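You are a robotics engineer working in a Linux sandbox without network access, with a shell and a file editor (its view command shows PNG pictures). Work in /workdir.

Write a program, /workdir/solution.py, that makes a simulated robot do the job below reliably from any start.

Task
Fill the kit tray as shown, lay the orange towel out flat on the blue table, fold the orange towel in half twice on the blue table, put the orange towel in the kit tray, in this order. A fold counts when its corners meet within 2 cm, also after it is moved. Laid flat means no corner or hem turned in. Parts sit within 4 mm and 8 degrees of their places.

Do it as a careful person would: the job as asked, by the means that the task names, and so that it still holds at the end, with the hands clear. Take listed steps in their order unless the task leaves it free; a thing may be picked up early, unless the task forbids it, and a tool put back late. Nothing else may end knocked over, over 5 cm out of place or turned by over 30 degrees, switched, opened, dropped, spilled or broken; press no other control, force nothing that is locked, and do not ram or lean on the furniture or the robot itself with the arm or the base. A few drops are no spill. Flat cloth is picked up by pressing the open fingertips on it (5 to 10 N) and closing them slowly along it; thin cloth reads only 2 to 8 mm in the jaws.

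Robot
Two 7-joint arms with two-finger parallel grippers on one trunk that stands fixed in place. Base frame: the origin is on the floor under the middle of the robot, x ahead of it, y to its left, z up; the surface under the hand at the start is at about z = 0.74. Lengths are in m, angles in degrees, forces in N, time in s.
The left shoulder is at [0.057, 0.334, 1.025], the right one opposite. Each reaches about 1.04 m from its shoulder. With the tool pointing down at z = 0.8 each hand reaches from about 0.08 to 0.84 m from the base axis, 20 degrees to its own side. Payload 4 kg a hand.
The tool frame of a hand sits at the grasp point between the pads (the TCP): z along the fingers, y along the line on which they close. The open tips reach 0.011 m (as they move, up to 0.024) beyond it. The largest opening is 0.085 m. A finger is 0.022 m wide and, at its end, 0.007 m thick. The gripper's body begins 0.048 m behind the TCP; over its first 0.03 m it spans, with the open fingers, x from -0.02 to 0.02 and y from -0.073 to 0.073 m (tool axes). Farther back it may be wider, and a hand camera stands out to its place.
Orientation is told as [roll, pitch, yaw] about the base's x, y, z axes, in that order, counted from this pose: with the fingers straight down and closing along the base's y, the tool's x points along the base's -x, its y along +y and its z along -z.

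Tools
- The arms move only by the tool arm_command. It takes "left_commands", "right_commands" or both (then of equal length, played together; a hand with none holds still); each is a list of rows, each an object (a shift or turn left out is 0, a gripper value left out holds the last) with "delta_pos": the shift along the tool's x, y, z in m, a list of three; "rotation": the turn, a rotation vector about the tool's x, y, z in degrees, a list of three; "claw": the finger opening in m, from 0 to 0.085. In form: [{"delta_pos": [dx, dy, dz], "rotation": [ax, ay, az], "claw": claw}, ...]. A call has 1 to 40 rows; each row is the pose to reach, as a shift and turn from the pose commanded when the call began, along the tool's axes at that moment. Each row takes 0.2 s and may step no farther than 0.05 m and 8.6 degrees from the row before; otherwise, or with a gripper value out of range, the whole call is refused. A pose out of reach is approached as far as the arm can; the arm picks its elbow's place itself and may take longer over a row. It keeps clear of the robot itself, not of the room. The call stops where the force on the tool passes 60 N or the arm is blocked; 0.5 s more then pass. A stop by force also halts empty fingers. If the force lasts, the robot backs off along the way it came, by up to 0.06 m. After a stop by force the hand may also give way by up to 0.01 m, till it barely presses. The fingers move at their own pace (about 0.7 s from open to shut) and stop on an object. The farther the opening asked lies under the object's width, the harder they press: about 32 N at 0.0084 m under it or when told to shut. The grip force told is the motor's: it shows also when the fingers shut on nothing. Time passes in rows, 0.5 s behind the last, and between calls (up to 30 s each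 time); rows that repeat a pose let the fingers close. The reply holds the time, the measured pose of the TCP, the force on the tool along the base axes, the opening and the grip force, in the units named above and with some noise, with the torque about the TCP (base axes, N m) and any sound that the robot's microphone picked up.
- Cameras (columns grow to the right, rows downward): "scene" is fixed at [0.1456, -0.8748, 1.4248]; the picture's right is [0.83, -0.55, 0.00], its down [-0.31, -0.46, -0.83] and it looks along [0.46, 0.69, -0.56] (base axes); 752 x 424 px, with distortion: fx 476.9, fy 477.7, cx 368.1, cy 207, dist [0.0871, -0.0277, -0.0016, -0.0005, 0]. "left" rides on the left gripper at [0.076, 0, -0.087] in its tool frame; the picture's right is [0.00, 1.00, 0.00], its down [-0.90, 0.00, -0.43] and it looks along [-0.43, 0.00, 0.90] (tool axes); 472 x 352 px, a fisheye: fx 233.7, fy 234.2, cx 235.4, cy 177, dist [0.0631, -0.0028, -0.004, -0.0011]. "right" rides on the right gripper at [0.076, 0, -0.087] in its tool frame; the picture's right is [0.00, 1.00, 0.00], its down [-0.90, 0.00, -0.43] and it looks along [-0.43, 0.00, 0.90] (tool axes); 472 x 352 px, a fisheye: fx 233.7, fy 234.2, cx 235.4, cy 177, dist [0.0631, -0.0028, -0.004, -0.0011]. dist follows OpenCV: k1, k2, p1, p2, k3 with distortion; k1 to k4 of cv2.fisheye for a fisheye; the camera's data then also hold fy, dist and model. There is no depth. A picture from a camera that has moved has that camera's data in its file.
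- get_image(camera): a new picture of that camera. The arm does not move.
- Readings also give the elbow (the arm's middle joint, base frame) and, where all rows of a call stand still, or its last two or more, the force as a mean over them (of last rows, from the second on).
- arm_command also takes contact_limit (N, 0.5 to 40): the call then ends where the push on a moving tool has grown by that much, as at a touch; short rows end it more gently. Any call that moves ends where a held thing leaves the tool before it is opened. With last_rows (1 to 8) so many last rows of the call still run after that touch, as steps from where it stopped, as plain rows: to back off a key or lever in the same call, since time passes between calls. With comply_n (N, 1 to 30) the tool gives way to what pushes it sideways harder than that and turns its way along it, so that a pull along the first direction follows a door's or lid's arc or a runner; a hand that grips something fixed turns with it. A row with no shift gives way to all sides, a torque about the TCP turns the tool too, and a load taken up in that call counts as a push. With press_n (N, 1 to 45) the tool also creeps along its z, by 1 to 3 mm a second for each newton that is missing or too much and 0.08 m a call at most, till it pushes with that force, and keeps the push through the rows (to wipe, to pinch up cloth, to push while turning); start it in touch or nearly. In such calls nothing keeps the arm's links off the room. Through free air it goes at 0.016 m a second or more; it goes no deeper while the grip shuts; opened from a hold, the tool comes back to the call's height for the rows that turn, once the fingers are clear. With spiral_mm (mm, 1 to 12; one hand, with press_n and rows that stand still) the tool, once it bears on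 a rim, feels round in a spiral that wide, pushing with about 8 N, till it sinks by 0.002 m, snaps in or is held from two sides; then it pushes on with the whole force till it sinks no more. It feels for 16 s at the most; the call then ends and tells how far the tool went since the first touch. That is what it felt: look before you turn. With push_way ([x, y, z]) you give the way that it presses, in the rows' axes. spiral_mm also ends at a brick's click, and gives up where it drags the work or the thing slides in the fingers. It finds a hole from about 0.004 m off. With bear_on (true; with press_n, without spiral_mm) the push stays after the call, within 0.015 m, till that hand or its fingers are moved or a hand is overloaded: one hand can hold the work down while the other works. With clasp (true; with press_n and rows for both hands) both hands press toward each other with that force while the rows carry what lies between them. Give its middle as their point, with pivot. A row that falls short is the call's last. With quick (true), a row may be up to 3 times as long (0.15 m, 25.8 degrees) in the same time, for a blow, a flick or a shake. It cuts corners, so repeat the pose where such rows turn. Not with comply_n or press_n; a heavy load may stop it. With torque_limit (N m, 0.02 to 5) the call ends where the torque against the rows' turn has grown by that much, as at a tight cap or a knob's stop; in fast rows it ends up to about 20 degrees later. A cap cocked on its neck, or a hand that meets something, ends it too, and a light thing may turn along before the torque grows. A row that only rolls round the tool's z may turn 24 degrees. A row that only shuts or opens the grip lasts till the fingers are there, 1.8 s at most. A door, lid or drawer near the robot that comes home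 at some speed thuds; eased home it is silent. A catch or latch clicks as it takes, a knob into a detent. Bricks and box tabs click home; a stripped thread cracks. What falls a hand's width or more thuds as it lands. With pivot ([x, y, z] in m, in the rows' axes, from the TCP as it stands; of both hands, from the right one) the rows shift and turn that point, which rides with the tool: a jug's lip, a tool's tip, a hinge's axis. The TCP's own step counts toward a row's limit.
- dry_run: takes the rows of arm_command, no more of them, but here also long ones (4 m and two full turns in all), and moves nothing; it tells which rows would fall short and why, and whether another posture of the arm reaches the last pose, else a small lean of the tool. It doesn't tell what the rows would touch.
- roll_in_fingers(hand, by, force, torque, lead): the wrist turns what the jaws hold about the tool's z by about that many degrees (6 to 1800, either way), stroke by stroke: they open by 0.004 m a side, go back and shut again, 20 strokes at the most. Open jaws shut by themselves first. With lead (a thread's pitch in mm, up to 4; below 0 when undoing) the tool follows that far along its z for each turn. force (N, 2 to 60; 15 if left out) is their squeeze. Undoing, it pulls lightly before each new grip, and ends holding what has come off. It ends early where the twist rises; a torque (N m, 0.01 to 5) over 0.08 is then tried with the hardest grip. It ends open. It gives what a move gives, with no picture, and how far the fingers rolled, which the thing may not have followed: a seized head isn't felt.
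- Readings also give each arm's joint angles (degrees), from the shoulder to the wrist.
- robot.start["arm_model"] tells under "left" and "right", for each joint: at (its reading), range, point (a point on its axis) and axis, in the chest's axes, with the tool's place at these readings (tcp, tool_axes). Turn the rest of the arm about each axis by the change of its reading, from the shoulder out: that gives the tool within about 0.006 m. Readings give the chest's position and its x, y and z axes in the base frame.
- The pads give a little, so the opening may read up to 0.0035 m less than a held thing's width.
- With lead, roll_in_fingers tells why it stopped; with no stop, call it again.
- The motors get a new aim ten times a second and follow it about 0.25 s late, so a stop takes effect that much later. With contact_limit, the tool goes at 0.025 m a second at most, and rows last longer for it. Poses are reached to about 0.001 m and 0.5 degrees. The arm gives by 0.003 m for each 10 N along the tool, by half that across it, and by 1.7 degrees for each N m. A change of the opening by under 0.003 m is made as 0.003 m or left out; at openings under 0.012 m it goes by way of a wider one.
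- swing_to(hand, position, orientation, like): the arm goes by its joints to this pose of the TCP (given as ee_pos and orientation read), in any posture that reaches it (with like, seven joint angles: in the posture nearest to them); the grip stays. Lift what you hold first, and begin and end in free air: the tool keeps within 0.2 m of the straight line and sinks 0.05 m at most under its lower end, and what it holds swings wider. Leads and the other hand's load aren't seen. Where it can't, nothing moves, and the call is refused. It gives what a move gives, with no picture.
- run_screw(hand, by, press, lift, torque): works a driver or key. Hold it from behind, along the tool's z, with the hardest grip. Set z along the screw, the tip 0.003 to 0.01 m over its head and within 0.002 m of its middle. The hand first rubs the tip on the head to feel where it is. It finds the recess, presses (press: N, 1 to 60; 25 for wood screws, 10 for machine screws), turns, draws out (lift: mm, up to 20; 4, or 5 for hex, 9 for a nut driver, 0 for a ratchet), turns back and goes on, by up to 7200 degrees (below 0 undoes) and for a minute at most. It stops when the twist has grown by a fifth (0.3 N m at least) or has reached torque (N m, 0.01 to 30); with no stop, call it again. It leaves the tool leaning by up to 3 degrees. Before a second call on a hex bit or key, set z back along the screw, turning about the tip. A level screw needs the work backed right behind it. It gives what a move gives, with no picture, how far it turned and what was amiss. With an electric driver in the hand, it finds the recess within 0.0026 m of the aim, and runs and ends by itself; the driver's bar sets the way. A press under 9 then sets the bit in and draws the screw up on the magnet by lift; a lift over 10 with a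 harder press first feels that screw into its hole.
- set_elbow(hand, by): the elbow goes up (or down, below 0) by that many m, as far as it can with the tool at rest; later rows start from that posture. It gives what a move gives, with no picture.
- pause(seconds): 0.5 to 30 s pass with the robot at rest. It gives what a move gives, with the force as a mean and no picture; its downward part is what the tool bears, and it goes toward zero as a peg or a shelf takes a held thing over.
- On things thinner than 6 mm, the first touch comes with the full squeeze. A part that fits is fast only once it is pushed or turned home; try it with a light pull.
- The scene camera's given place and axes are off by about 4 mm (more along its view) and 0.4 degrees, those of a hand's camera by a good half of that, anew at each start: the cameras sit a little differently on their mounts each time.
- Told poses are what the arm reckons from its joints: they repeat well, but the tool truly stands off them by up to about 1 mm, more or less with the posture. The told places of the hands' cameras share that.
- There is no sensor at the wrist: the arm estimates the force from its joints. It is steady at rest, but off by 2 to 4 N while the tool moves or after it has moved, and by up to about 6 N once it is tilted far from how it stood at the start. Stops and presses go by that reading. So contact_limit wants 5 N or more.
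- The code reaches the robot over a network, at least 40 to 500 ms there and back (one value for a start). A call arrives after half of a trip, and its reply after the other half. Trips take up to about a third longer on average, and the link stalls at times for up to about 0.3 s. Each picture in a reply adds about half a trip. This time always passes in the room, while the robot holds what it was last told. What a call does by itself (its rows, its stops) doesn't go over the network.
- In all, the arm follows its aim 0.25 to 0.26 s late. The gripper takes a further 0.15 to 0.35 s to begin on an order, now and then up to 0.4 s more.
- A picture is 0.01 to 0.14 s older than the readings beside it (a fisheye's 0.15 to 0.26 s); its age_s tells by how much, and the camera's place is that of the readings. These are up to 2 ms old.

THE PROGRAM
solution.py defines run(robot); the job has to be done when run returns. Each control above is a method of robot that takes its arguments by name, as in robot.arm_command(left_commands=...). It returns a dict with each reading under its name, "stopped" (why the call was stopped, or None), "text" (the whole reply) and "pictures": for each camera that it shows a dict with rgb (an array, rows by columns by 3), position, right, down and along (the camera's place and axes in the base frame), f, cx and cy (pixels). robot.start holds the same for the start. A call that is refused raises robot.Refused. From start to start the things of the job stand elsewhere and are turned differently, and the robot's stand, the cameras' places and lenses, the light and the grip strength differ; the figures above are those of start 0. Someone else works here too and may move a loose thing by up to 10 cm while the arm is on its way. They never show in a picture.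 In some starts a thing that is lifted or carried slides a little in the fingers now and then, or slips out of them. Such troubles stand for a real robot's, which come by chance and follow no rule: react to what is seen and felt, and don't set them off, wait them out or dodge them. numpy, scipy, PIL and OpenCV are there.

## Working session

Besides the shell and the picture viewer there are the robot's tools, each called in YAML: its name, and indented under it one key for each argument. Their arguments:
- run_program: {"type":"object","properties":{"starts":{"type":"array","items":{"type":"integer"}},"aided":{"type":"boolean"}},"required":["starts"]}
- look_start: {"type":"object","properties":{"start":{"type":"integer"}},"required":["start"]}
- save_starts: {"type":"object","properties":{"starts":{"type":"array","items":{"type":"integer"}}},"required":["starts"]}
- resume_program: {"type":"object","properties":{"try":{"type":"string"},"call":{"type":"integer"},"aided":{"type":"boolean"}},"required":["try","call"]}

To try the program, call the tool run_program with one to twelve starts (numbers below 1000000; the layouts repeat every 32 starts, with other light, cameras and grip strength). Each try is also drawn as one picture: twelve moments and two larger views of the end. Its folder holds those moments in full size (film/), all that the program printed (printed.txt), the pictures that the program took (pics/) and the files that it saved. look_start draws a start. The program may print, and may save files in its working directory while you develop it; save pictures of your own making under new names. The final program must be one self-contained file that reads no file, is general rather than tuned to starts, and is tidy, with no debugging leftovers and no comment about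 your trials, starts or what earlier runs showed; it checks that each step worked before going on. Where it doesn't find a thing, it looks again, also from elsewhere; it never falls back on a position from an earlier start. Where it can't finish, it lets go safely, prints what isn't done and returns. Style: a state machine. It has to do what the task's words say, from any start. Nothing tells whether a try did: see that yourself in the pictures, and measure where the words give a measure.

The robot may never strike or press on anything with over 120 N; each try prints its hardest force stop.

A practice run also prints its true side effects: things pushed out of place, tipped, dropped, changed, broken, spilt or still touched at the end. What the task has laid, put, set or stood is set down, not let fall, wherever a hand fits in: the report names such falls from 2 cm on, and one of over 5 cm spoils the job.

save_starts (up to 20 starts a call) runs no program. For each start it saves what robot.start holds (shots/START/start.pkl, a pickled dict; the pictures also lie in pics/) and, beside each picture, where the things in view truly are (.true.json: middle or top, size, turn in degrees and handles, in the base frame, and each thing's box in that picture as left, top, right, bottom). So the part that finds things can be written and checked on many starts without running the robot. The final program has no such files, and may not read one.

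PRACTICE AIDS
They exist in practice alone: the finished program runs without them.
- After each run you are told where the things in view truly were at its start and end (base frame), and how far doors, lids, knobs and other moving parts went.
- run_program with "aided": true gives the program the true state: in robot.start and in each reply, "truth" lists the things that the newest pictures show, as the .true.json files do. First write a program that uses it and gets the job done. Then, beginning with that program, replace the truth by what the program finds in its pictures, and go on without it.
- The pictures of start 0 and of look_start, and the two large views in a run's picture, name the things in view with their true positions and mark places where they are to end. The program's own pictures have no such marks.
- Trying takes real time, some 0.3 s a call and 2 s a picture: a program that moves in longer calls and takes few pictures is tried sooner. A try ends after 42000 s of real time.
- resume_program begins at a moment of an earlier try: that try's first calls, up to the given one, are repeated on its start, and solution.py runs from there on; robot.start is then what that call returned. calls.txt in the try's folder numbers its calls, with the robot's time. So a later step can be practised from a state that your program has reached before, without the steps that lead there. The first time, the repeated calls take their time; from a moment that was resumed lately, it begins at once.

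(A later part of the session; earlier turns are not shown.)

```bash
cd /workdir && sed -n 520,700p src/f_job.py
```

```text
        gain = (self.towel.area - self.area_before) / (TOWEL_SIDE ** 2 - self.area_before)
        self.area_before = max(self.area_before, min(self.towel.area, 0.97 * TOWEL_SIDE ** 2))
        self.stalls = 0 if gain > 0.2 else self.stalls + 1
        sides = {0: (True, False), 1: (not self.by_near_hem,)}.get(self.stalls, ())
        if hem := self.choose_hem(sides):
            self.by_near_hem = hem.is_near or self.bench.is_sideways
            self.take_one_layer(hem.pinches)
            return self.spread_towel
        pinch = plan_single_pinch(self.towel, self.terrain())
        self.robot.make_way_for(pinch.hand)
        self.take_one_layer([pinch])
        return self.trail_towel

    def undo_first_fold(self):
        far_right, far_left = self.towel.outermost[2:]
        self.checkpoint, self.by_near_hem, self.area_before = self.inspect_towel, False, 0.0
        self.take_one_layer([Pinch.of_corner(hand, corner, self.bench).on_top()
                             for hand, corner in zip(HANDS, (far_left, far_right))])
        return self.spread_towel

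    def shake_out(self):
        self.take_one_layer([Pinch.of_middle(nearer_hand(self.tray.origin), self.towel)])
        return self.trail_towel

    def spread_towel(self):
        """Lets the towel hang, draws its hem taut, and lays it down with that hem last."""
        robot, bench = self.robot, self.bench
        stations, turn = (LAYING_BACK, 45) if self.by_near_hem else (LAYING_FORTH, -45)

        def paths(aside, stations):
            return {hand: [reaching(hand, bench.point(depth, side * aside, TABLE_Z + height),
                                    bench.ahead + side * turn + bench.half_turn(hand, turn))
                           for depth, height in stations] for hand, side in SIDE.items()}

        def half_gap():
            return flat_distance(*(robot.pose(hand).tips() for hand in HANDS)) / 2

        robot.carry_cloth({hand: robot.route(hand, first, TABLE_Z)[1:-1] + [second]
                           for hand, (first, second) in paths(min(half_gap(), 0.125), stations[:2]).items()})
        robot.follow({hand: [robot.pose(hand).shifted((0.147 - half_gap()) * side * unit(bench.ahead + 90))]
                      for hand, side in SIDE.items()}, step=0.002, contact_limit=5)
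        log("GAP %.3f" % half_gap(), robot.width("left"), robot.width("right"))
        robot.carry_cloth(paths(half_gap(), stations[2:]))
        robot.release_cloth({hand: bench.ahead + side * (turn + 90) for hand, side in SIDE.items()}, 0.04, 0.005)
        return self.inspect_towel

    def trail_towel(self):
        """Lets the towel hang from one hand and draws it out along the table, which brings a hem to light."""
        robot = self.robot
        self.checkpoint, self.area_before = self.inspect_towel, 0.0
        hand, *others = robot.hands_with_cloth()
        if others:
            robot.stay(others, [0.05])
        here, lane = robot.pose(hand), self.bench.lane(hand)
        robot.carry_cloth({hand: [reaching(hand, here.tips() + 0.05 * UP, here.head)]})
        robot.make_way_for(hand)
        robot.carry_cloth({hand: [reaching(hand, lane.point(along, 0.0, TABLE_Z + height), self.table.ahead)
                                  for along, height in TRAILING_PATH]})
        robot.release_cloth({hand: lane.ahead + 180}, 0.04)
        return self.inspect_towel

    def glance(self, hand, layers, find, expected):
        """Where a corner or an edge of the towel lies by now, as a hand sees it in mid-fold."""
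        self.robot.stay([hand], [None])
        seen = find(Towel(self.table, self.bench.ahead, [self.robot.view(hand)], layers), expected)
        check_glance(self, hand, layers, seen, expected)
        return seen if flat_distance(seen, expected) < 0.1 / layers else expected

    def fold_once(self):
        """Lifts the near corners, which draws the far hem into easy reach, and lays them on its corners."""
        robot, bench = self.robot, self.bench
        near_left, near_right, far_right, far_left = self.towel.outermost
        swap = {hand: bench.half_turn(hand, -90) for hand in HANDS}
        robot.pinch([Pinch(hand, corner.point, corner.inward, wrap(corner.inward - 90 * SIDE[hand] + swap[hand]))
                     for hand, corner in zip(HANDS, (near_left, near_right))], press=7)

        def paths(left, right, stations):
            hem = Frame((left + right) / 2, azimuth(left - right) - 90).nudged(*FOLD_SKEW)
            return {hand: [reaching(hand, hem.point(-short, side * HALF_HAND_GAP, TABLE_Z + height),
                                    hem.ahead + side * turn + swap[hand]) for short, height, turn in stations]
                    for hand, side in SIDE.items()}

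        drawn = 0.08 if bench.is_sideways else 0.155
        ends = [corner.point - drawn * unit(bench.ahead) for corner in (far_left, far_right)]
        robot.carry_cloth(paths(*ends, [(0.335 - drawn, 0.06, -135), *FIRST_FOLD[:-2]]))
        ends = [self.glance(hand, 1, Towel.corner_near, end) for hand, end in zip(HANDS, ends)]
        robot.carry_cloth(paths(*ends, FIRST_FOLD[-2:]), step=0.02)
        outward = {hand: robot.pose(hand).head + 90 * side + swap[hand] for hand, side in SIDE.items()}
        robot.release_cloth(outward, 0.05, 0.007)
        self.towel_spot = np.mean(ends, axis=0) - TOWEL_SIDE / 4 * unit(bench.ahead)
        return self.check_first_fold

    def corners_meet(self, index, layers):
        """Looks straight down on the corners that lie at this corner of the towel's box."""
        spot, onward = np.roll(self.towel.box, -index, axis=0)[:2]
        view, = self.robot.look_round(nearer_hand(spot), spot, 0.22, (0,))
        spread = corner_spread(view, Frame(spot, azimuth(onward - spot)), layers)
        log("SPREAD %.1f" % (1e3 * spread), layers, index, *spot[:2], azimuth(onward - spot), view.position - spot)
        return spread < CORNER_TOLERANCE

    def check_first_fold(self):
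        self.checkpoint = self.check_first_fold
        self.see_towel(self.towel_spot, 0.33, layers=2)
        if self.towel.is_folded_once and self.corners_meet(FAR_RIGHT, 2) and self.corners_meet(FAR_LEFT, 2):
            return self.fold_again
        return self.shake_out if self.bench.is_sideways else self.undo_first_fold

    def fold_again(self):
        """Takes both layers at the left edge and lays them on the right one."""
        robot, hand = self.robot, "left"
        crease = [corner.point for corner in self.towel.outermost[:2]]
        rightward = azimuth(crease[1] - crease[0])
        start, end = (self.towel.edge_near(point + by * unit(rightward + 90)) for point, by in zip(crease, FROM_CREASE))
        pinch = Pinch(hand, start, rightward, rightward + 90, opening=0.056, gap=0.008, slope=9)
        robot.make_way_for(hand)
        robot.pinch([pinch], press=10, least_width=DOUBLED_CLOTH)

        def path(edge, stations):
            return {hand: [reaching(hand, edge - short * unit(rightward) + height * UP, pinch.head)
                           for short, height in stations]}

        robot.carry_cloth(path(end, SECOND_FOLD[:-2]), step=0.02)
        shift = (self.glance(hand, 3, Towel.edge_near, end) - end) @ unit(rightward)
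        robot.carry_cloth(path(end + shift * unit(rightward), SECOND_FOLD[-2:]), step=0.02)
        robot.release_cloth({hand: rightward}, 0.045, 0.003)
        self.towel_spot = self.towel_spot + TOWEL_SIDE / 4 * unit(rightward)
        return self.check_second_fold

    def check_second_fold(self):
        self.checkpoint = self.check_second_fold
        self.see_towel(self.towel_spot, 0.28, layers=4)
        if not (self.towel.is_folded_twice and self.corners_meet(FAR_RIGHT, 4)):
            return self.shake_out
        return self.turn_folded_towel if self.bench.is_sideways else self.stow_towel

    def turn_folded_towel(self):
        """Slides the towel round, so that its open side faces the tray."""
        start, self.towel_spot = self.towel_spot, self.bench.point(0.27, -0.06)
        self.bench = Bench.across(self.table, self.tray)
        self.robot.slide_cloth(start, self.towel_spot, 90)
        return self.check_second_fold

    def stow_towel(self):
        """Takes the towel by its four corners and draws it over the rim into the tray."""
        self.look_at_tray()
        robot, hand = self.robot, nearer_hand(self.tray.origin)
        box, bed = self.towel.box, Frame(self.tray.bed_middle, self.tray.ahead)
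        packet = Frame(box.mean(0), azimuth(box[0] - box[1]) - 90)
        pinch = Pinch(hand, self.towel.outermost[FAR_RIGHT].point, packet.ahead + 135, packet.ahead + 45,
                      opening=OPEN, gap=0.002, slope=8)
        robot.pinch([pinch], press=12, least_width=0.008)
        tips, head = robot.pose(hand).tips(), bed.ahead + STOWING_TURN
        x, y = packet.coordinates(tips)
        room = pinch.opening / 2 * unit(head - 90)  # the hand goes this much farther as it opens
        path = [reaching(hand, bed.point(x + out, y + left, TABLE_Z + height) + room, head).shifted(-room)
                for out, left, height in STOWING_PATH]
        robot.carry_cloth({hand: [reaching(hand, tips + 0.02 * UP, pinch.head), *path]}, step=0.018)
        robot.work_one_finger({hand: head + 90}, 0.012, pinch.opening)
        robot.rise(hand)
        return self.check_stowed

    def check_stowed(self):
        self.checkpoint = self.check_stowed
        self.see_tray(self.see_towel(self.tray.bed_middle, 0.28, layers=5))
        is_stowed = self.towel.is_folded_twice and self.tray.bed_holds(self.towel.outline)
        return self.finish if is_stowed and self.corners_meet(FAR_RIGHT, 5) else self.shake_out


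def run(robot):
    try: Trial(Spy(robot)).run()
    except Exception: log(__import__('traceback').format_exc())
```

```bash
cd /workdir && cat src/e_towel.py; cat src/z_debug.py; cat dev/z_trial_full.py; cat dev/res.py; cat dev/ed.py
```

```text
# ---------------------------------------------------------------- seeing the towel

TOWEL_SIDE, LAYER = 0.35, 0.006
CELL = 0.001  # of the top views
FAR_RIGHT, FAR_LEFT = 2, 3  # among the corners of the towel's box


@dataclass(frozen=True)
class Corner:
    """A point of the towel's outline where two fairly straight edges meet."""
    index: int
    point: np.ndarray
    inward: float
    angle: float
    bluntness: float  # how far the cloth ends short of where the edges would meet
    waviness: float

    @property
    def doubt(self):
        """Small for a true corner that lies flat."""
        return abs(self.angle - 90) / 20 + self.bluntness / 0.008 + self.waviness / 0.002


def redness(rgb):
    red, _, blue = cv2.split(rgb)
    return (red - blue) / (red + blue + 0.1)


def log_brightness(rgb):
    return np.log(rgb[..., :2] + 0.02).mean(2)


def shows_a_flap(view, grid, mask):
    """Whether a sharp step in brightness runs well inside the mask."""
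    seen = ndimage.binary_fill_holes(mask) & (view.labels_at(grid) != UNSEEN)
    inside = ndimage.distance_transform_edt(ndimage.binary_erosion(seen)) > 0.031 / CELL
    steepness = ndimage.gaussian_gradient_magnitude(log_brightness(view.sample(view.rgb, grid)), 1.5)
    return (steepness[inside] > 0.033).sum() > 100


def corner_spread(view, corner, layers):
    """How far lower layers stand out from the top one at a corner of the folded towel, given as a frame."""
    patch = corner.point(*np.mgrid[-0.015:0.075:CELL, -0.015:0.075:CELL], TABLE_Z + layers * LAYER)
    rgb = view.sample(view.rgb, patch)
    light, top = log_brightness(rgb), [25, 25]

    def rise(axis, start, end):
        """The brightness gain along one axis, in a strip that far from the top layer's corner."""
        return np.gradient(light.take(top[1 - axis] + np.arange(start, end), 1 - axis).mean(1 - axis))[:60]

    for axis in (0, 1, 0):
        steps = rise(axis, 4, 24)
        top[axis] = np.flatnonzero((steps == ndimage.maximum_filter1d(steps, 5)) & (steps > 0.018)).max(initial=2)
    for axis in (0, 1):
        top[axis] += rise(axis, 1, 5)[top[axis] - 2:top[axis] + 7].argmax() - 2
    cloth = np.argwhere(ndimage.binary_opening(redness(rgb) > 0.2)[:top[0] + 9, :top[1] + 9])
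    return CELL * np.linalg.norm(top - cloth.min(0, initial=len(patch)))


class Towel:
    """The towel's outline on the table, counterclockwise in even steps."""
    STEP = 0.002

    def __init__(self, table, ahead, views, layers):
        self.ahead, z = ahead, TABLE_Z + layers * LAYER / 2
        grid = table.point(*np.mgrid[0.003:0.445:CELL, table.right_end + 0.03:table.left_end:CELL], z)
        red = [np.where(view.labels_at(grid) == UNSEEN, np.nan, view.sample(redness(view.rgb), grid)) for view in views]
        mask = largest_blob(ndimage.binary_opening(np.fmin.reduce(red) > 0.1, iterations=2))
        self.area = ndimage.binary_fill_holes(mask).sum() * CELL ** 2
        if self.area < 0.008:
            raise Setback("the towel is not in sight")
        self.is_smooth = not all(shows_a_flap(view, grid, mask) for view in views)
        contours, _ = cv2.findContours(np.uint8(mask), cv2.RETR_EXTERNAL, cv2.CHAIN_APPROX_NONE)
        columns, rows = contours[0][:, 0].T
        line = ndimage.gaussian_filter1d(grid[rows, columns], 1.5, axis=0, mode="wrap")
        run = np.r_[0, np.cumsum(np.linalg.norm(np.diff(line, axis=0), axis=1))]
        self.outline = np.stack([np.interp(np.arange(0, run[-1], self.STEP), run, v) for v in line.T], 1)

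    def stretch(self, index, start, end):
        """The outline between two distances from one of its points."""
        steps = np.linspace(start, end, round(abs(end - start) / self.STEP) + 1) / self.STEP
        return self.outline[(index + np.round(steps).astype(int)) % len(self.outline)]

    def index_near(self, point):
        return np.linalg.norm((self.outline - point)[:, :2], axis=1).argmin()

    def edge_near(self, point):
        return at_height(self.stretch(self.index_near(point), -0.012, 0.012).mean(0), TABLE_Z)

    def corner_near(self, point):
        return min((corner.point for corner in self.corners), key=lambda p: flat_distance(p, point), default=point)

    @cached_property
    def corners(self):
        before, after = (np.roll(self.outline, by, axis=0) - self.outline for by in (14, -14))
        bend = np.degrees(np.arctan2(np.cross(after, before)[:, 2], (after * before).sum(1))) % 360
        sharpest = (bend == ndimage.minimum_filter1d(bend, 25, mode="wrap")) & (bend < 150)
        return [self._corner(index) for index in np.flatnonzero(sharpest)]

    def _corner(self, index):
        legs = [self.stretch(index, 0.012 * way, 0.056 * way) for way in (1, -1)]
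        ways = [azimuth(leg[-8:].mean(0) - leg[:8].mean(0)) for leg in legs]
        normals = np.array([unit(ways[0] - 90), unit(ways[1] + 90)])
        angle = (ways[1] - ways[0]) % 360
        inward = ways[0] + angle / 2
        offsets = [leg @ normal for leg, normal in zip(legs, normals)]
        meeting = np.linalg.lstsq(normals, np.mean(offsets, axis=1), rcond=None)[0]
        tip = self.outline[index]
        bluntness = flat_distance(meeting, tip)
        point = meeting if bluntness < 0.008 else tip - 0.004 * unit(inward)
        return Corner(index, at_height(point, TABLE_Z), wrap(inward), angle, bluntness, np.std(offsets, axis=1).max())

    @cached_property
    def box(self):
        """The corners of the smallest rectangle round the towel: near left, near right, far right, far left."""
        rectangle = cv2.minAreaRect(np.float32(self.outline[:, :2]))
        points = np.array([at_height(p, TABLE_Z) for p in cv2.boxPoints(rectangle)])
        return points[np.argsort([(azimuth(p - points.mean(0)) - self.ahead - 90) % 360 for p in points])]

    @property
    def size(self):
        """Along the table and across it."""
        return flat_distance(*self.box[:2]), flat_distance(*self.box[1:3])

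    @cached_property
    def outermost(self):
        """The corners nearest to those of the box."""
        return [self._corner(self.index_near(point)) for point in self.box]

    @property
    def is_flat(self):
        tips = self.outline[[corner.index for corner in self.outermost]]
        sides, diagonals = (np.linalg.norm(tips - np.roll(tips, by, axis=0), axis=1) for by in (1, 2))
        log("FLAT?", np.int32(sides * 1e3), np.int32(diagonals[:2] * 1e3), np.round([c.doubt for c in self.outermost], 1))
        return (self.area > 0.95 * TOWEL_SIDE ** 2 and sides.min() > 0.94 * TOWEL_SIDE
                and diagonals.min() > 1.33 * TOWEL_SIDE and max(corner.doubt for corner in self.outermost) < 1.9)

    def is_rectangle(self, least, most):
        return (self.is_smooth and np.all(np.clip(self.size, least, most) == self.size)
                and self.area > 0.85 * np.prod(self.size))

    @property
    def is_folded_once(self):
        return self.is_rectangle((0.335, 0.165), (0.375, 0.186))

    @property
    def is_folded_twice(self):
        return self.is_rectangle(0.165, 0.202)


# ---------------------------------------------------------------- planning the towel's moves

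@dataclass(frozen=True)
class Bench(Frame):
    """The strip of the table on which the towel is laid and folded, with a hand on either side."""
    is_sideways: bool = False

    @classmethod
    def across(cls, table, tray):
        return cls(table.point(0.0, max(0.0, table.coordinates(tray.origin)[1] + 0.44)), table.ahead)

    @classmethod
    def for_both_arms(cls, table, tray):
        """Across the table; where the right arm is too short for that, along it toward the tray."""
        bench = cls.across(table, tray)
        if flat_distance(bench.point(table.FREE_DEPTH, -TOWEL_SIDE / 2), SHOULDER["right"]) < 1.0:
            return bench
        return cls(bench.point(0.23, 0.135), table.ahead - 90, is_sideways=True)

    def half_turn(self, hand, turn):
        """180 where a wrist can't well take that turn (the left hand's, mirrored for the right one) here,
        so that the fingers swap places; else 0."""
        pose = Pose(self.point(0.2, SIDE[hand] * TOWEL_SIDE / 2), self.ahead + SIDE[hand] * turn)
        return 180 * (abs(wrist_turn(hand, pose)) > 130)

    def lane(self, hand):
        """The line along the table on which one hand alone can draw the towel out."""
        if self.is_sideways:
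            return Frame(self.point(0.17, min(0.0, 0.1 * SIDE[hand])), self.ahead)
        return Frame(self.point(0.2, 0.03), self.ahead + 90 * SIDE[hand])


@dataclass(frozen=True)
class Pinch:
    """Fingers astride the towel's edge: one on the table beside it, the other on the cloth."""
    hand: str
    edge: np.ndarray
    inward: float
    head: float
    opening: float = 0.048
    gap: float = 0.008  # between the outer finger and the edge
    slope: float = 3.0  # of the line from the outer fingertip up to the inner one
    closed: float = 0.0  # the opening asked at the end

    @classmethod
    def of_corner(cls, hand, corner, bench):
        """Along the corner's diagonal, or as nearly so as the arm's reach allows."""
        across = 90 * SIDE[hand] + bench.half_turn(hand, 45)
        choices = [cls(hand, corner.point, corner.inward + skew, wrap(corner.inward + skew + across))
                   for skew in (0, -10, 10, -20, 20)]
        return min(choices, key=lambda pinch: max(abs(pinch.pose.tilt), 30) if pinch.pose else 90)

    @classmethod
    def of_middle(cls, hand, towel):
        middle = towel.outline.mean(0)
        head = azimuth(middle - SHOULDER[hand])
        return cls(hand, middle, head + 90, head, opening=0.04, gap=0.02, slope=0.0)

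    @property
    def middle(self):
        return at_height(self.edge, TABLE_Z) + (self.opening / 2 - self.gap) * unit(self.inward)

    @cached_property
    def pose(self):
        """With the lowest edge of the fingertips on the table; None if it is out of reach."""
        roll = self.slope * np.sign(wrap(self.inward - self.head))
        for tilt in (0, 6, 12, -12, 18, 24, -24, 30, 36, 42, 48):
            rise = np.sin(np.radians([abs(tilt), self.slope])) @ [0.011, self.opening / 2 + 0.007]
            pose = Pose.of_tips(self.middle + rise * UP, self.head, tilt, roll, self.opening)
            if in_reach(self.hand, pose) and in_reach(self.hand, pose.shifted(0.1 * UP)):
                return pose
        return None

    def on_top(self):
        """Both fingers on the cloth, which takes up the top layer alone."""
        return replace(self, opening=0.04, gap=-0.018, slope=0.0)

    def is_possible(self, terrain):
        if not self.pose:
            return False
        points = self.pose.p + hand_points(self.opening) @ self.pose.axes.T
        return terrain.overlap(points, 0.004) < 0.006


class Hem:
    """The towel's outline from one corner on to another."""

    def __init__(self, towel, first, second, bench):
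        length = (second.index - first.index) % len(towel.outline) * towel.STEP
        self.span = flat_distance(first.point, second.point)
        self.doubt = (first.doubt + second.doubt + min(abs(length - TOWEL_SIDE + 0.005) / 0.02, 4)
                      + max(0.0, self.span - TOWEL_SIDE - 0.01) / 0.02)
        self.turn = wrap(azimuth(second.point - first.point) + 90 - bench.ahead)  # 0 for a straight near hem
        self.is_near = abs(self.turn) < 90
        self.last = second
        ends = (first, second) if self.is_near else (second, first)
        self.pinches = [Pinch.of_corner(*choice, bench) for choice in zip(HANDS, ends)]

    def is_handy(self, terrain):
        return abs(wrap(self.turn, 180)) < 50 and all(pinch.is_possible(terrain) for pinch in self.pinches)


def find_hems(towel, bench, sides):
    """What looks like whole hems, the likeliest first. sides tells which will do: True near ones, False far ones."""
    hems = [Hem(towel, *ends, bench) for ends in itertools.permutations(towel.corners, 2)]
    hems = [hem for hem in hems if hem.is_near in sides and hem.doubt < 9 and hem.span > 0.22]
    log("HEM", sorted((round(float(h.doubt + 2 * (not h.is_near)), 1), bool(h.is_near)) for h in hems)[:3])
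    return sorted(hems, key=lambda hem: hem.doubt + 2 * (abs(hem.turn) > 50))


def plan_single_pinch(towel, terrain):
    """A pinch of the clearest corner that a hand gets at, or else of the middle."""
    options = []
    for corner in sorted(towel.corners, key=lambda corner: corner.doubt):
        for hand in sorted(HANDS, key=lambda hand: flat_distance(corner.point, SHOULDER[hand])):
            bearing = azimuth(corner.point - SHOULDER[hand])
            options.append(Pinch(hand, corner.point, corner.inward, bearing + wrap(corner.inward + 90 - bearing, 180)))
    for pinch in options + [Pinch.of_middle(hand, towel) for hand in HANDS]:
        if pinch.is_possible(terrain):
            return pinch
    raise Setback("no hand gets at the towel")


# ---- development only
import builtins, pickle, time as _time
_LOG = open('log.txt', 'w')
def log(*a): builtins.print(*a, file=_LOG, flush=True)
np.set_printoptions(precision=4, suppress=True, linewidth=200)
class Spy:
    def __init__(s, robot):
        s.r = robot; s.start = robot.start; s.Refused = robot.Refused; s.n = 0; s.truth = {}; s.truths = {}; s.note(robot.start)
    def note(s, r):
        for t in r.get('truth') or []:
            s.truth[t['name'] + ('_top' if 'top' in t else '')] = t
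        if r.get('pictures'):
            pass
    def __getattr__(s, name):
        def call(**kw):
            try: r = getattr(s.r, name)(**kw)
            except s.r.Refused as e:
                log('   REFUSED', name, e); raise
            s.n += 1; s.note(r)
            if name == 'get_image': log('   #%d pic %s' % (s.n, kw['camera']))
            elif 'time' in r:
                hs = [h for h in HANDS if h + '_commands' in kw or kw.get('hand') == h]
                ex = [l for l in r['text'].split('\n') if not l.startswith(('left_', 'right_', 'chest', 'time', 'truth', 'left joints', 'right joints'))]
                o = {k: v for k, v in kw.items() if not k.endswith('_commands') and k not in ('hand', 'position', 'orientation', 'like', 'push_way')}
                for h in hs:
                    log('   #%d %.1f' % (s.n, r['time']), h[0], r[h + '_ee_pos'], r[h + '_orientation'], 'F', r[h + '_contact_force'], 'w', r[h + '_width'], r[h + '_grasp_force'], 'q', [round(q) for q in r[h + '_joint angles']], o or '', ex or '')
            return r
        return call
Pose.__repr__ = lambda s: '<%.3f %.3f %.3f h%.0f t%.0f r%.0f>' % (*s.p, s.head, s.tilt, s.roll)
def check_tray(job, share):
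    t = job.robot.robot.truth.get('kit tray_top')
    if t: log('TRAY share %.2f' % share, ((job.tray.origin - t['top'] - .157 * unit(t['yaw'] + 90))[:2] * 1e3).round(1), '%.1f' % (job.tray.ahead - t['yaw'] - 90))
def check_part(job, part, tag):
    if isinstance(part, dict): return [check_part(job, p, tag) for p in part.values()]
    t = job.robot.robot.truth.get(part.kind.name)
    if t: log('PART', part.kind.name[:5], tag, ((part.middle - t['centre']) * 1e3).round(1), 'lean %.0f/%.0f' % (part.lean, t['tilt']), '' if part.kind.is_round else 'yaw %.0f' % wrap(azimuth(part.axes[:, 0]) - t['yaw'], 180))
    else: log('PART', part.kind.name[:5], tag, part.middle, 'lean %.0f' % part.lean)
def check_held(job):
    if job.robot.robot.truth:
        job.robot.view(job.held.hand); check_part(job, job.held.carried_to(job.robot.pose(job.held.hand)), 'held')
_SHOTS = {}
_view = Robot.view
def _spy_view(s, hand, *a, **k):
    v = _view(s, hand, *a, **k); p = v.pose
    _SHOTS[s.robot.n] = dict(hand=hand, pose=(p.p, p.head, p.tilt, p.roll), width=v.width, mount=s.mount_error.get(hand, np.zeros(6)), truth=dict(s.robot.truth))
    pickle.dump(_SHOTS, open('views.pkl', 'wb'))
    return v
Robot.view = _spy_view
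def check_towel(job, layers):
    t = job.robot.robot.truth.get('orange towel'); tw = job.towel
    log('TABLE', *job.table.origin[:2], job.table.ahead, job.table.coordinates(job.bench.point(.2, 0))[1])
    head = 'TOWEL%d area %.2f size %.0f %.0f' % (layers, tw.area / .35**2, *np.multiply(tw.size, 1e3)) + ('' if tw.is_smooth or layers == 1 else ' ROUGH')
    if not t: return log(head)
    c = np.array(t['own_corners']); side = np.linalg.norm(c - np.roll(c, -1, 0), axis=1)
    if layers == 1:
        job.order = [np.linalg.norm(c - p, axis=1).argmin() for p in tw.box]
        return log(head, 'open %.2f top %.0f' % (t['lies_open'], 1e3 * (t['top_z'] - .74)), 'sides', np.int32(side * 1e3))
    c = c[job.order][::-1]; f = azimuth(tw.box[0] - tw.box[1]) - 90 + 0 * (layers == 5)
    off = lambda i, j: '(%.0f %.0f)' % tuple(1e3 * np.array(Frame(c[j], f).coordinates(c[i])))
    if layers == 2: log(head, 'L', off(3, 0), 'R', off(2, 1), 'top %.0f' % (1e3 * (t['top_z'] - .74)))
    else: log(head, off(3, 0), off(2, 0), off(1, 0), 'MAX %.0f' % (1e3 * max(flat_distance(a, b) for a in c for b in c)), 'z', np.int32(1e3 * (c[[0, 3, 2, 1], 2] - .74)))
def check_glance(job, hand, layers, seen, expected):
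    t = job.robot.robot.truth.get('orange towel'); f = lambda v: '(%.0f %.0f)' % tuple(v[:2] * 1e3)
    extra = ''
    if t and layers == 1: extra = 'true' + f(np.array(t['own_corners'])[job.order][3 - HANDS.index(hand)] - seen)
    log('GLANCE', hand[0], f(seen - expected), extra)
Job.snap = lambda *a: None
LAYOUTS=np.array([[0.661, 0.061], [0.589, 0.009], [0.495, 0.636], [0.59, 0.073], [0.73, 0.123], [0.692, 0.166], [0.682, -0.016], [0.667, 0.198], [0.647, 0.055], [0.628, 0.052], [0.673, 0.144], [0.679, 0.124], [0.767, 0.047], [0.747, 0.222], [0.634, 0.036], [0.671, 0.072], [0.719, 0.194], [0.706, -0.001], [0.607, -0.036], [0.625, 0.18], [0.712, 0.057], [0.649, 0.238], [0.661, 0.164], [0.616, 0.044], [0.668, 0.114], [0.609, 0.004], [0.739, 0.081], [0.683, 0.106], [0.633, 0.089], [0.612, 0.015], [0.66, 0.089], [0.643, -0.006]])
class Trial(Job):
    looks = 0
    def __init__(s, robot):
        s.layout = np.linalg.norm(LAYOUTS - robot.truth['orange towel']['centre'][:2], axis=1).argmin(); s.v = s.layout % len(VARIANTS)
        log('SETBACK V%d' % s.v); globals().update(VARIANTS[s.v]); Job.__init__(s, robot)
    def inspect_towel(s):
        s.looks += 1
        return Job.inspect_towel(s) if s.looks < 22 else None
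VARIANTS = [{}]
# res.py run call state "overrides" -> z_trial for resuming a dev run at a towel state
import sys,re,pickle,os,numpy as np
run,call,state,over=sys.argv[1],int(sys.argv[2]),sys.argv[3],sys.argv[4]
S=pickle.load(open(f'runs/{run}/views.pkl','rb')); L=open(f'runs/{run}/log.txt').read()
n=max(k for k in S if k<=call); mounts={s['hand']:list(map(float,s['mount'])) for k,s in S.items() if k<=call}
tb=[float(x) for x in re.search(r'TABLE (.*)',L)[1].split()]
pre=L[:re.search(r'#%d '%call,L).start()]; f=int(re.findall(r'#(\d+) pic',pre[:pre.rindex('TOWEL1')])[-1])
open('src/z_trial.py','w').write(f'''
class Trial(Job):
    def get_bearings(s):
        r = s.robot.robot; r.get_image(camera='scene'); T = r.truth; t = {S[n]['truth']['kit tray_top']}
        s.table = Table(np.array([{tb[0]}, {tb[1]}, 0]), {tb[2]}, 0, 0); s.tray = Tray(np.array(t['top']) + .157 * unit(t['yaw'] + 90), t['yaw'] + 90)
        y = s.table.coordinates(s.tray.origin)[1]; s.table = replace(s.table, right_end=y - .26, left_end=y + .93)
        s.filled = list(KIT); s.robot.mount_error = {{h: np.array(m) for h, m in {mounts}.items()}}
        s.bench = Bench.for_both_arms(s.table, s.tray); s.towel_spot = at_height(T['orange towel']['centre'], TABLE_Z)
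        c = np.array({S[f]['truth']['orange towel']['own_corners']}); s.order = np.argsort([(azimuth(p - c.mean(0)) - s.bench.ahead - 90) % 360 for p in c])
        return s.{state}
    def recover(s): return None
    def shake_out(s): return None
    def corners_meet(s, *a): return True
{over}
''')
os.system('sh build.sh')
import re
def sub(f,a,b,n=1):
    s=open('src/'+f).read(); assert s.count(a)>=1,(f,a); assert n==0 or s.count(a)==n,(f,a,s.count(a)); open('src/'+f,'w').write(s.replace(a,b))
def between(f,a,b,new):
    s=open('src/'+f).read(); i=s.index(a); j=s.index(b,i) if b else len(s); open('src/'+f,'w').write(s[:i]+new+s[j:])
```

```bash
cd /workdir && cat src/a_motion.py; cat dev/dg.py; cat dev/last.sh; diff old/src_090/f_job.py src/f_job.py | head -80
```

```text
import copy
import itertools
from dataclasses import dataclass, replace
from functools import cached_property, lru_cache

import cv2
import numpy as np
from scipy import ndimage
from scipy.optimize import least_squares
from scipy.sparse import csr_matrix
from scipy.sparse.csgraph import dijkstra
from scipy.spatial import cKDTree
from scipy.spatial.transform import Rotation

# ---------------------------------------------------------------- geometry

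HANDS = ("left", "right")
SIDE = {"left": 1.0, "right": -1.0}
SHOULDER = {hand: np.array([0.057, 0.334 * SIDE[hand], 1.025]) for hand in HANDS}
UPPER_ARM, FOREARM, WRIST_BEHIND_TCP = 0.42, 0.314, 0.31
WRIST_REACH = 0.718
OPEN = 0.085
TABLE_Z = 0.74
UP = np.array([0.0, 0.0, 1.0])


class Setback(Exception):
    """A step did not work out; the state machine looks again and retries."""


def unit(angle):
    """The level unit vector with this azimuth (degrees)."""
    return np.array([np.cos(np.radians(angle)), np.sin(np.radians(angle)), 0.0])


def azimuth(v):
    return float(np.degrees(np.arctan2(v[1], v[0])))


def wrap(angle, period=360.0):
    return (angle + period / 2) % period - period / 2


def at_height(p, z):
    return np.array([p[0], p[1], z])


def flat_distance(a, b):
    return float(np.hypot(a[0] - b[0], a[1] - b[1]))


def nearer_hand(point):
    return min(HANDS, key=lambda hand: flat_distance(point, SHOULDER[hand]))


def tip_length(width):
    """How far the fingertips stand beyond the TCP at this opening."""
    return np.sqrt(0.0575 ** 2 - (width / 2 - 0.0055) ** 2) - 0.033


def box_points(x, y, z, spacing=0.008):
    """Points that fill a box, given by its ranges."""
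    ticks = [np.linspace(a, b, int(abs(b - a) / spacing) + 2) for a, b in (x, y, z)]
    return np.stack(np.meshgrid(*ticks), -1).reshape(-1, 3)


def finger_boxes(width):
    """The pads and links of both fingers in the tool frame."""
    tip, half = tip_length(width), width / 2
    pieces = [(0.011, half, half + 0.007, tip - 0.040, tip),
              (0.008, half, half + 0.012, tip - 0.040, tip - 0.007),
              (0.014, half, half + 0.016, tip - 0.046, tip - 0.038),
              (0.017, half, half + 0.034, tip - 0.070, tip - 0.046)]
    return [box_points((-x, x), (side * inner, side * outer), (back, front), 0.01)
            for x, inner, outer, back, front in pieces for side in (1, -1)]


@lru_cache
def hand_points(width):
    """The whole hand with its camera and wrist, in the tool frame."""
    return np.vstack(finger_boxes(width) + [
        box_points((-0.020, 0.020), (-0.073, 0.073), (-0.078, -0.048), 0.016),
        box_points((-0.040, 0.040), (-0.045, 0.045), (-0.140, -0.078), 0.02),
        box_points((-0.062, 0.100), (-0.030, 0.030), (-0.140, -0.078), 0.02),
        box_points((-0.045, 0.045), (-0.045, 0.045), (-0.350, -0.140), 0.05)])


@dataclass(frozen=True)
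class Pose:
    """A TCP pose. head: azimuth of the camera's side of the hand; tilt: how far the
    fingers point that way; roll: a turn about that level direction."""
    p: np.ndarray
    head: float
    tilt: float = 0.0
    roll: float = 0.0

    @cached_property
    def axes(self):
        turn = Rotation.from_euler("ZXY", [self.head + 180, -self.roll, self.tilt], degrees=True)
        return turn.as_matrix() * [-1, 1, -1]

    @classmethod
    def of_tips(cls, point, head, tilt=0.0, roll=0.0, width=0.0):
        """The pose that has the middle of the fingertips at the point."""
        pose = cls(np.asarray(point, float), head, tilt, roll)
        return pose.shifted(-pose.axes[:, 2] * tip_length(width))

    @classmethod
    def of_camera(cls, point, head, tilt):
        """The pose that has the hand camera at the point; tilt 25 looks straight down."""
        pose = cls(np.asarray(point, float), head, tilt)
        return pose.shifted(-pose.axes @ [0.076, 0.0, -0.087])

    @classmethod
    def of_turn(cls, point, turn):
        """From the rotation that the robot's orientation readings describe."""
        yaw, roll, tilt = turn.as_euler("ZXY", degrees=True)
        return cls(np.asarray(point, float), wrap(yaw - 180), tilt, -roll)

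    def leaning(self, toward, angle):
        """Swung about the shut fingertips, so that they point that much more toward an azimuth."""
        swing = Rotation.from_rotvec(angle * unit(toward - 90), degrees=True)
        return Pose.of_turn(self.tips() + swing.apply(self.p - self.tips()),
                            swing * Rotation.from_matrix(self.axes * [-1, 1, -1]))

    def tips(self, width=0.0):
        return self.p + self.axes[:, 2] * tip_length(width)

    def shifted(self, by):
        return replace(self, p=self.p + by)

    def raised_to(self, z):
        return replace(self, p=at_height(self.p, max(z, self.p[2])))


def wrist_turn(hand, pose):
    """How far the hand is turned from the middle of its last joint's range."""
    return wrap(pose.head - azimuth(pose.p - SHOULDER[hand]))


def in_reach(hand, pose):
    """Whether the arm gets there with its elbow up and ahead of the shoulder, and its wrist within range."""
    wrist = pose.p - WRIST_BEHIND_TCP * pose.axes[:, 2] - SHOULDER[hand]
    span = np.linalg.norm(wrist)
    if not 0.28 < span < WRIST_REACH or np.linalg.norm(wrist - UP * UPPER_ARM) < FOREARM + 0.03:
        return False
    rise = np.arcsin(wrist[2] / span) - np.arccos((span ** 2 + FOREARM ** 2 - UPPER_ARM ** 2) / (2 * span * FOREARM))
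    forearm = np.cos(rise) * unit(azimuth(wrist)) + np.sin(rise) * UP
    return abs(wrist_turn(hand, pose)) < 140 and forearm @ pose.axes[:, 2] > np.cos(np.radians(114))


def within_reach(hand, pose):
    """The pose, leaning about the fingertips no more than the arm's reach asks.
    A plain tilt is preferred, as it keeps both fingertips level."""
    away = azimuth(pose.p - SHOULDER[hand])
    choices = (pose.leaning(*swing) for lean in sorted(range(-60, 104, 4), key=abs)
               for swing in ((pose.head, np.clip(lean, -32, 32)), (away, lean / 1.5)))
    return next((choice for choice in choices if in_reach(hand, choice)), pose)


def reaching(hand, tips, head):
    """The most upright pose that has the shut fingertips at a point."""
    return within_reach(hand, Pose.of_tips(tips, wrap(head)))


# ---------------------------------------------------------------- arms

class Arms:
    """Moves both arms through poses given in the base frame."""

    def __init__(self, robot):
        self.robot = robot
        self.reading = robot.pause(seconds=0.5)

    def pose(self, hand):
        turn = Rotation.from_euler("xyz", self.reading[hand + "_orientation"], degrees=True)
        return Pose.of_turn(self.reading[hand + "_ee_pos"], turn)

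    def width(self, hand):
        return self.reading[hand + "_width"]

    def follow(self, paths, step=0.045, claw=None, **options):
        """Takes each hand through its list of poses, in step with the other hand.
        Returns why the move was stopped, or None."""
        rows = self._interpolate(paths, step)
        count = len(next(iter(rows.values())))
        for first in range(0, count, 40):
            commands = {hand + "_commands": self._relative(hand, poses[first:first + 40], claw)
                        for hand, poses in rows.items()}
            self.reading = self.robot.arm_command(**commands, **options)
            if self.reading["stopped"]:
                return self.reading["stopped"]
            if any(np.linalg.norm(self.pose(hand).p - poses[:first + 40][-1].p) > 0.02
                   for hand, poses in rows.items()):
                return "out of reach"
        return None

    def move(self, paths, **options):
        """As follow, for moves that have to arrive."""
        stopped = self.follow(paths, **options)
        if stopped:
            raise Setback(f"a move ended early ({stopped})")

    def stay(self, hands, claws, **options):
        """Rows without a shift, one for each finger opening (None keeps it)."""
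        rows = [{} if claw is None else {"claw": float(claw)} for claw in claws]
        rows = [dict(row, delta_pos=[0.0, 0.0, 0.0]) for row in rows]
        self.reading = self.robot.arm_command(**{hand + "_commands": rows for hand in hands}, **options)

    def work_one_finger(self, still, start, end, **options):
        """Changes the opening slowly, and shifts each hand so that the finger toward its azimuth stays put."""
        def shift(hand, wider):
            axes = self.pose(hand).axes
            return (max(wider, 0) * abs(axes[2, 1]) * UP - wider * unit(still[hand])) / 2 @ axes

        claws = np.linspace(start, end, int(abs(end - start) / 0.004) + 1)
        orders = [float(claw) if claw > 0.006 else 0.0 for claw in [*claws[1:], end, end]]
        commands = {hand + "_commands": [{"claw": order, "delta_pos": shift(hand, before - start).tolist()}
                                         for before, order in zip([*claws, end], orders)]
                    for hand in still}
        self.reading = self.robot.arm_command(**commands, **options)

    def is_bent_back(self, hand):
        return self.reading[hand + "_joint angles"][1] < -10

    def is_twisted(self, hand):
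        joints = self.reading[hand + "_joint angles"]
        return self.is_bent_back(hand) or abs(joints[2]) > 40 or joints[3] < 0 or abs(joints[4]) > 100

    def unwind(self, hand, pose):
        """Goes to the pose by the joints, into the plain elbow-up posture."""
        like = [-SIDE[hand] * azimuth(pose.p - SHOULDER[hand]), 15, 0, 95, 0, 50, 0]
        self.reading = self.robot.swing_to(hand=hand, position=pose.p.tolist(), like=like,
                                           orientation=[0.0, pose.tilt, wrap(pose.head + 180)])

    def _interpolate(self, paths, step):
        def numbers(hand, pose):
            head = azimuth(pose.p - SHOULDER[hand]) + wrist_turn(hand, pose)
            return [*pose.p, head, pose.tilt, pose.roll]

        knots = np.array([[numbers(hand, pose) for pose in [self.pose(hand), *path]]
                          for hand, path in paths.items()])
        rows = []
        for a, b in zip(knots.swapaxes(0, 1), knots.swapaxes(0, 1)[1:]):
            shift = np.linalg.norm((b - a)[:, :3], axis=1).max()
            turn = np.linalg.norm((b - a)[:, 3:], axis=1).max()
            n = int(max(shift / step, turn / 7.0)) + 1
            rows += [a + (b - a) * (i + 1) / n for i in range(n)]
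        return {hand: [Pose(row[k, :3], *row[k, 3:]) for row in rows] for k, hand in enumerate(paths)}

    def _relative(self, hand, poses, claw):
        start = self.pose(hand)
        back = start.axes.T
        grip = {} if claw is None else {"claw": float(claw)}
        return [{"delta_pos": (back @ (pose.p - start.p)).tolist(),
                 "rotation": Rotation.from_matrix(back @ pose.axes).as_rotvec(degrees=True).tolist(),
                 **grip} for pose in poses]

# dg.py pattern -> compact digest of the towel stages
import sys,glob,re
for d in sorted(glob.glob('runs/'+sys.argv[1])):
    out='\n'+d[5:]; n=0
    for l in open(d+'/log.txt'):
        l=l.strip(); w=l.split()
        if l.startswith('TOWEL1'): out+='\n %d: %s'%(n,w[2])+(' t'+w[9] if len(w)>9 else ''); n+=1; a=float(w[2])
        elif l.startswith('FLAT?') and a>.8: out+=' '+re.sub(r'\s+',' ',l[6:].split(']')[0])+']'
        elif l.startswith('GRIP'): out+=' g'+'/'.join('%.0f'%(1e4*x) for x in eval(l[5:]))
        elif l.startswith('HEM'): out+=' '+','.join('%.1f%s'%(x,'FN'[y]) for x,y in eval(l[4:]))
        elif l.startswith('GAP'): out+=' >%.0f/%.0f'%(1e4*float(w[2]),1e4*float(w[3]))
        elif l.startswith('SETBACK'): out+=' !'+l[8:60]
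        elif re.match('STATE (trail|undo|nudge|shake|draw|put_tray)',l): out+=' '+w[1][:6]
        elif re.match('TOWEL[245]',l): out+=('\n   ' if l[5]!='4' else ' | ')+'T'+l[5]+' '+re.sub(r' z \[.*| top.*','',' '.join(w[4:]))
        elif l.startswith('SPREAD'): out+=' s'+w[1]
        elif re.match('SEEN|DONE|NOT|Traceback',l): out+=' '+l[:60]
    print(out,end='')
print()
d=$(ls -dt runs/* | head -1); echo $d; grep -E "^(LC|TOWEL|GRIP|SETB|Trace|[A-Za-z]*Error)" $d/log.txt; date +%T
101c101
<         opening = pinches[0].opening
---
>         opening, closed = pinches[0].opening, pinches[0].closed
108c108
<             self.work_one_finger({pinch.hand: pinch.inward for pinch in pinches}, opening, 0.0, press_n=press)
---
>             self.work_one_finger({pinch.hand: pinch.inward for pinch in pinches}, opening, closed, press_n=press)
145c145
< SECOND_FOLD = (0.28, 0.045), (0.23, 0.1), (0.17, 0.118), (0.11, 0.1), (0.07, 0.06), (0.056, 0.028)
---
> SECOND_FOLD = (0.28, 0.045), (0.23, 0.1), (0.17, 0.118), (0.11, 0.1), (0.072, 0.06), (0.058, 0.028)
152c152
< FOLD_SKEW = 0.0, -0.0075, 0.8
---
> FOLD_SKEW = 0.0, -0.0055, 0.8
168c168
<         self.table = self.tray = self.bench = self.towel = self.transfer = self.held = None
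---
>         self.table = self.tray = self.bench = self.towel = self.transfer = self.held = self.doubted = None
294,299c294,307
<         for kind in KIT:
<             if kind not in self.filled and (part := find_part(kind, views, table, self.tray)):
<                 self.loose[kind] = part
<                 check_part(self, part, "survey")
<             elif kind is self.wanted:
<                 raise Setback(f"the {kind.name} is not in sight")
---
>         seen = {kind: part for kind in KIT
>                 if kind not in self.filled and (part := find_part(kind, views, table, self.tray))}
>         self.loose.update(seen)
>         check_part(self, seen, "survey")
>         return self.choose_move if self.wanted in seen else self.search_tray
> 
>     def search_tray(self):
>         """Looks into the tray at a slant, as a dark cap does not show against its floor."""
>         spot = self.tray.point(-0.12 + self.variation, 0.0)
>         views = self.robot.look_round(nearer_hand(spot), spot, 0.28, (-45, 45), OBLIQUELY)
>         part = find_part(self.wanted, views, self.table, self.tray)
>         if not part:
>             raise Setback(f"the {self.wanted.name} is not in sight")
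>         self.loose[self.wanted] = part
372a381,393
>     def look_again(self, hand, part):
>         """The part as it shows from just above. If it does not, it has to be found twice at the same place."""
>         self.robot.stay([hand], [None])
>         match = Match(part.kind, self.robot.view(hand), self.tray)
>         seen = refine(part, [match], step=0.002)
>         check_part(self, seen, "again q%.2f" % match.quality(seen))
>         if match.quality(seen) > 0.1 and flat_distance(seen.middle, part.middle) < 0.012:
>             return seen
>         if self.doubted and flat_distance(self.doubted.middle, part.middle) < 0.005:
>             return part
>         self.doubted = part
>         raise Setback(f"the {part.kind.name} seems to have moved")
> 
379,384c400
<         robot.stay([hand], [None])
<         match = Match(kind, robot.view(hand), self.tray)
<         part = refine(grasp.part, [match], step=0.002)
<         check_part(self, part, "again q%.2f" % match.quality(part))
<         if match.quality(part) < 0.1 or flat_distance(part.middle, grasp.part.middle) > 0.012:
<             raise Setback(f"the {kind.name} has moved")
---
>         part = self.look_again(hand, grasp.part)
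```

```bash
cd /workdir && python3 dev/dg.py "091_start222"; grep -n "STATE\|SETBACK\|GRIP\|TOWEL\|SPREAD\|GAP" runs/091_start222/log.txt | tail -70 | cut -c1-150
```

```text
091_start222 !V0
 0: 0.33 t78 5.8N,9.5F,9.9F g77/29 g80 >64/29
 1: 0.96 t14 [318 322 337 340] 2.7F,3.5F,4.3N g26/61 >26/61
 2: 0.97 t9 [338 337 339 336] g64/32
   T2 356 176 L (3 -9) R (-7 -4) s6.1 s7.6 g90 | T4 178 175 (4 -13) (-2 -20) (5 -16) MAX 20 s20.6 shake_ g0 !the fingers missed a layer of the towel | T4 180 174 (0 -17) (-5 -25) (1 -20) MAX 25 s23.0 shake_ g80 trail_
 3: 0.37 t36 5.8N,6.4N,6.5N g67/51 g70 >64/48
 4: 0.24 t31  g64 g0 !the fingers missed a layer of the towel !the towel is not in sight !the towel is not in sight !the towel is not in sight !the towel is not in sight !the towel is not in sight !the towel is not in sight !the towel is not in sight !the towel is not in sight !the towel is not in sight !the towel is not in sight !the towel is not in sight !the towel is not in sight !the towel is not in sight !the towel is not in sight !the towel is not in sight !the towel is not in sight
530:STATE recover
534:STATE check_second_fold
542:TOWEL4 area 0.25 size 180 174 (0 -17) (-5 -25) (1 -20) MAX 25 z [20 10  8  3]
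546:SPREAD 23.0 4 2 0.7020756602287292 -0.1592581421136856 95.12079922438784 [-0.0019  0.0017  0.2263]
547:STATE shake_out
552:GRIP [0.008]
554:STATE trail_towel
560:STATE inspect_towel
568:TOWEL1 area 0.37 size 269 189 open 0.38 top 36 sides [166  17 158  20]
571:STATE pick_towel_up
581:GRIP [0.0067, 0.0051]
588:GRIP [0.007]
591:STATE spread_towel
596:GAP 0.133 0.0064 0.0048
605:STATE inspect_towel
614:TOWEL1 area 0.24 size 314 142 open 0.33 top 31 sides [172  68 164  46]
617:STATE pick_towel_up
623:GRIP [0.0064]
630:GRIP [0.0]
633:SETBACK the fingers missed a layer of the towel
634:STATE recover
638:STATE inspect_towel
645:SETBACK the towel is not in sight
646:STATE recover
650:STATE inspect_towel
657:SETBACK the towel is not in sight
658:STATE recover
662:STATE inspect_towel
669:SETBACK the towel is not in sight
670:STATE recover
674:STATE inspect_towel
681:SETBACK the towel is not in sight
682:STATE recover
686:STATE inspect_towel
693:SETBACK the towel is not in sight
694:STATE recover
698:STATE inspect_towel
705:SETBACK the towel is not in sight
706:STATE recover
710:STATE inspect_towel
717:SETBACK the towel is not in sight
718:STATE recover
722:STATE inspect_towel
729:SETBACK the towel is not in sight
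730:STATE recover
734:STATE inspect_towel
741:SETBACK the towel is not in sight
742:STATE recover
746:STATE inspect_towel
753:SETBACK the towel is not in sight
754:STATE recover
758:STATE inspect_towel
765:SETBACK the towel is not in sight
766:STATE recover
770:STATE inspect_towel
777:SETBACK the towel is not in sight
778:STATE recover
782:STATE inspect_towel
789:SETBACK the towel is not in sight
790:STATE recover
794:STATE inspect_towel
801:SETBACK the towel is not in sight
802:STATE recover
806:STATE inspect_towel
813:SETBACK the towel is not in sight
814:STATE recover
818:STATE inspect_towel
825:SETBACK the towel is not in sight
826:STATE recover
830:STATE inspect_towel
```

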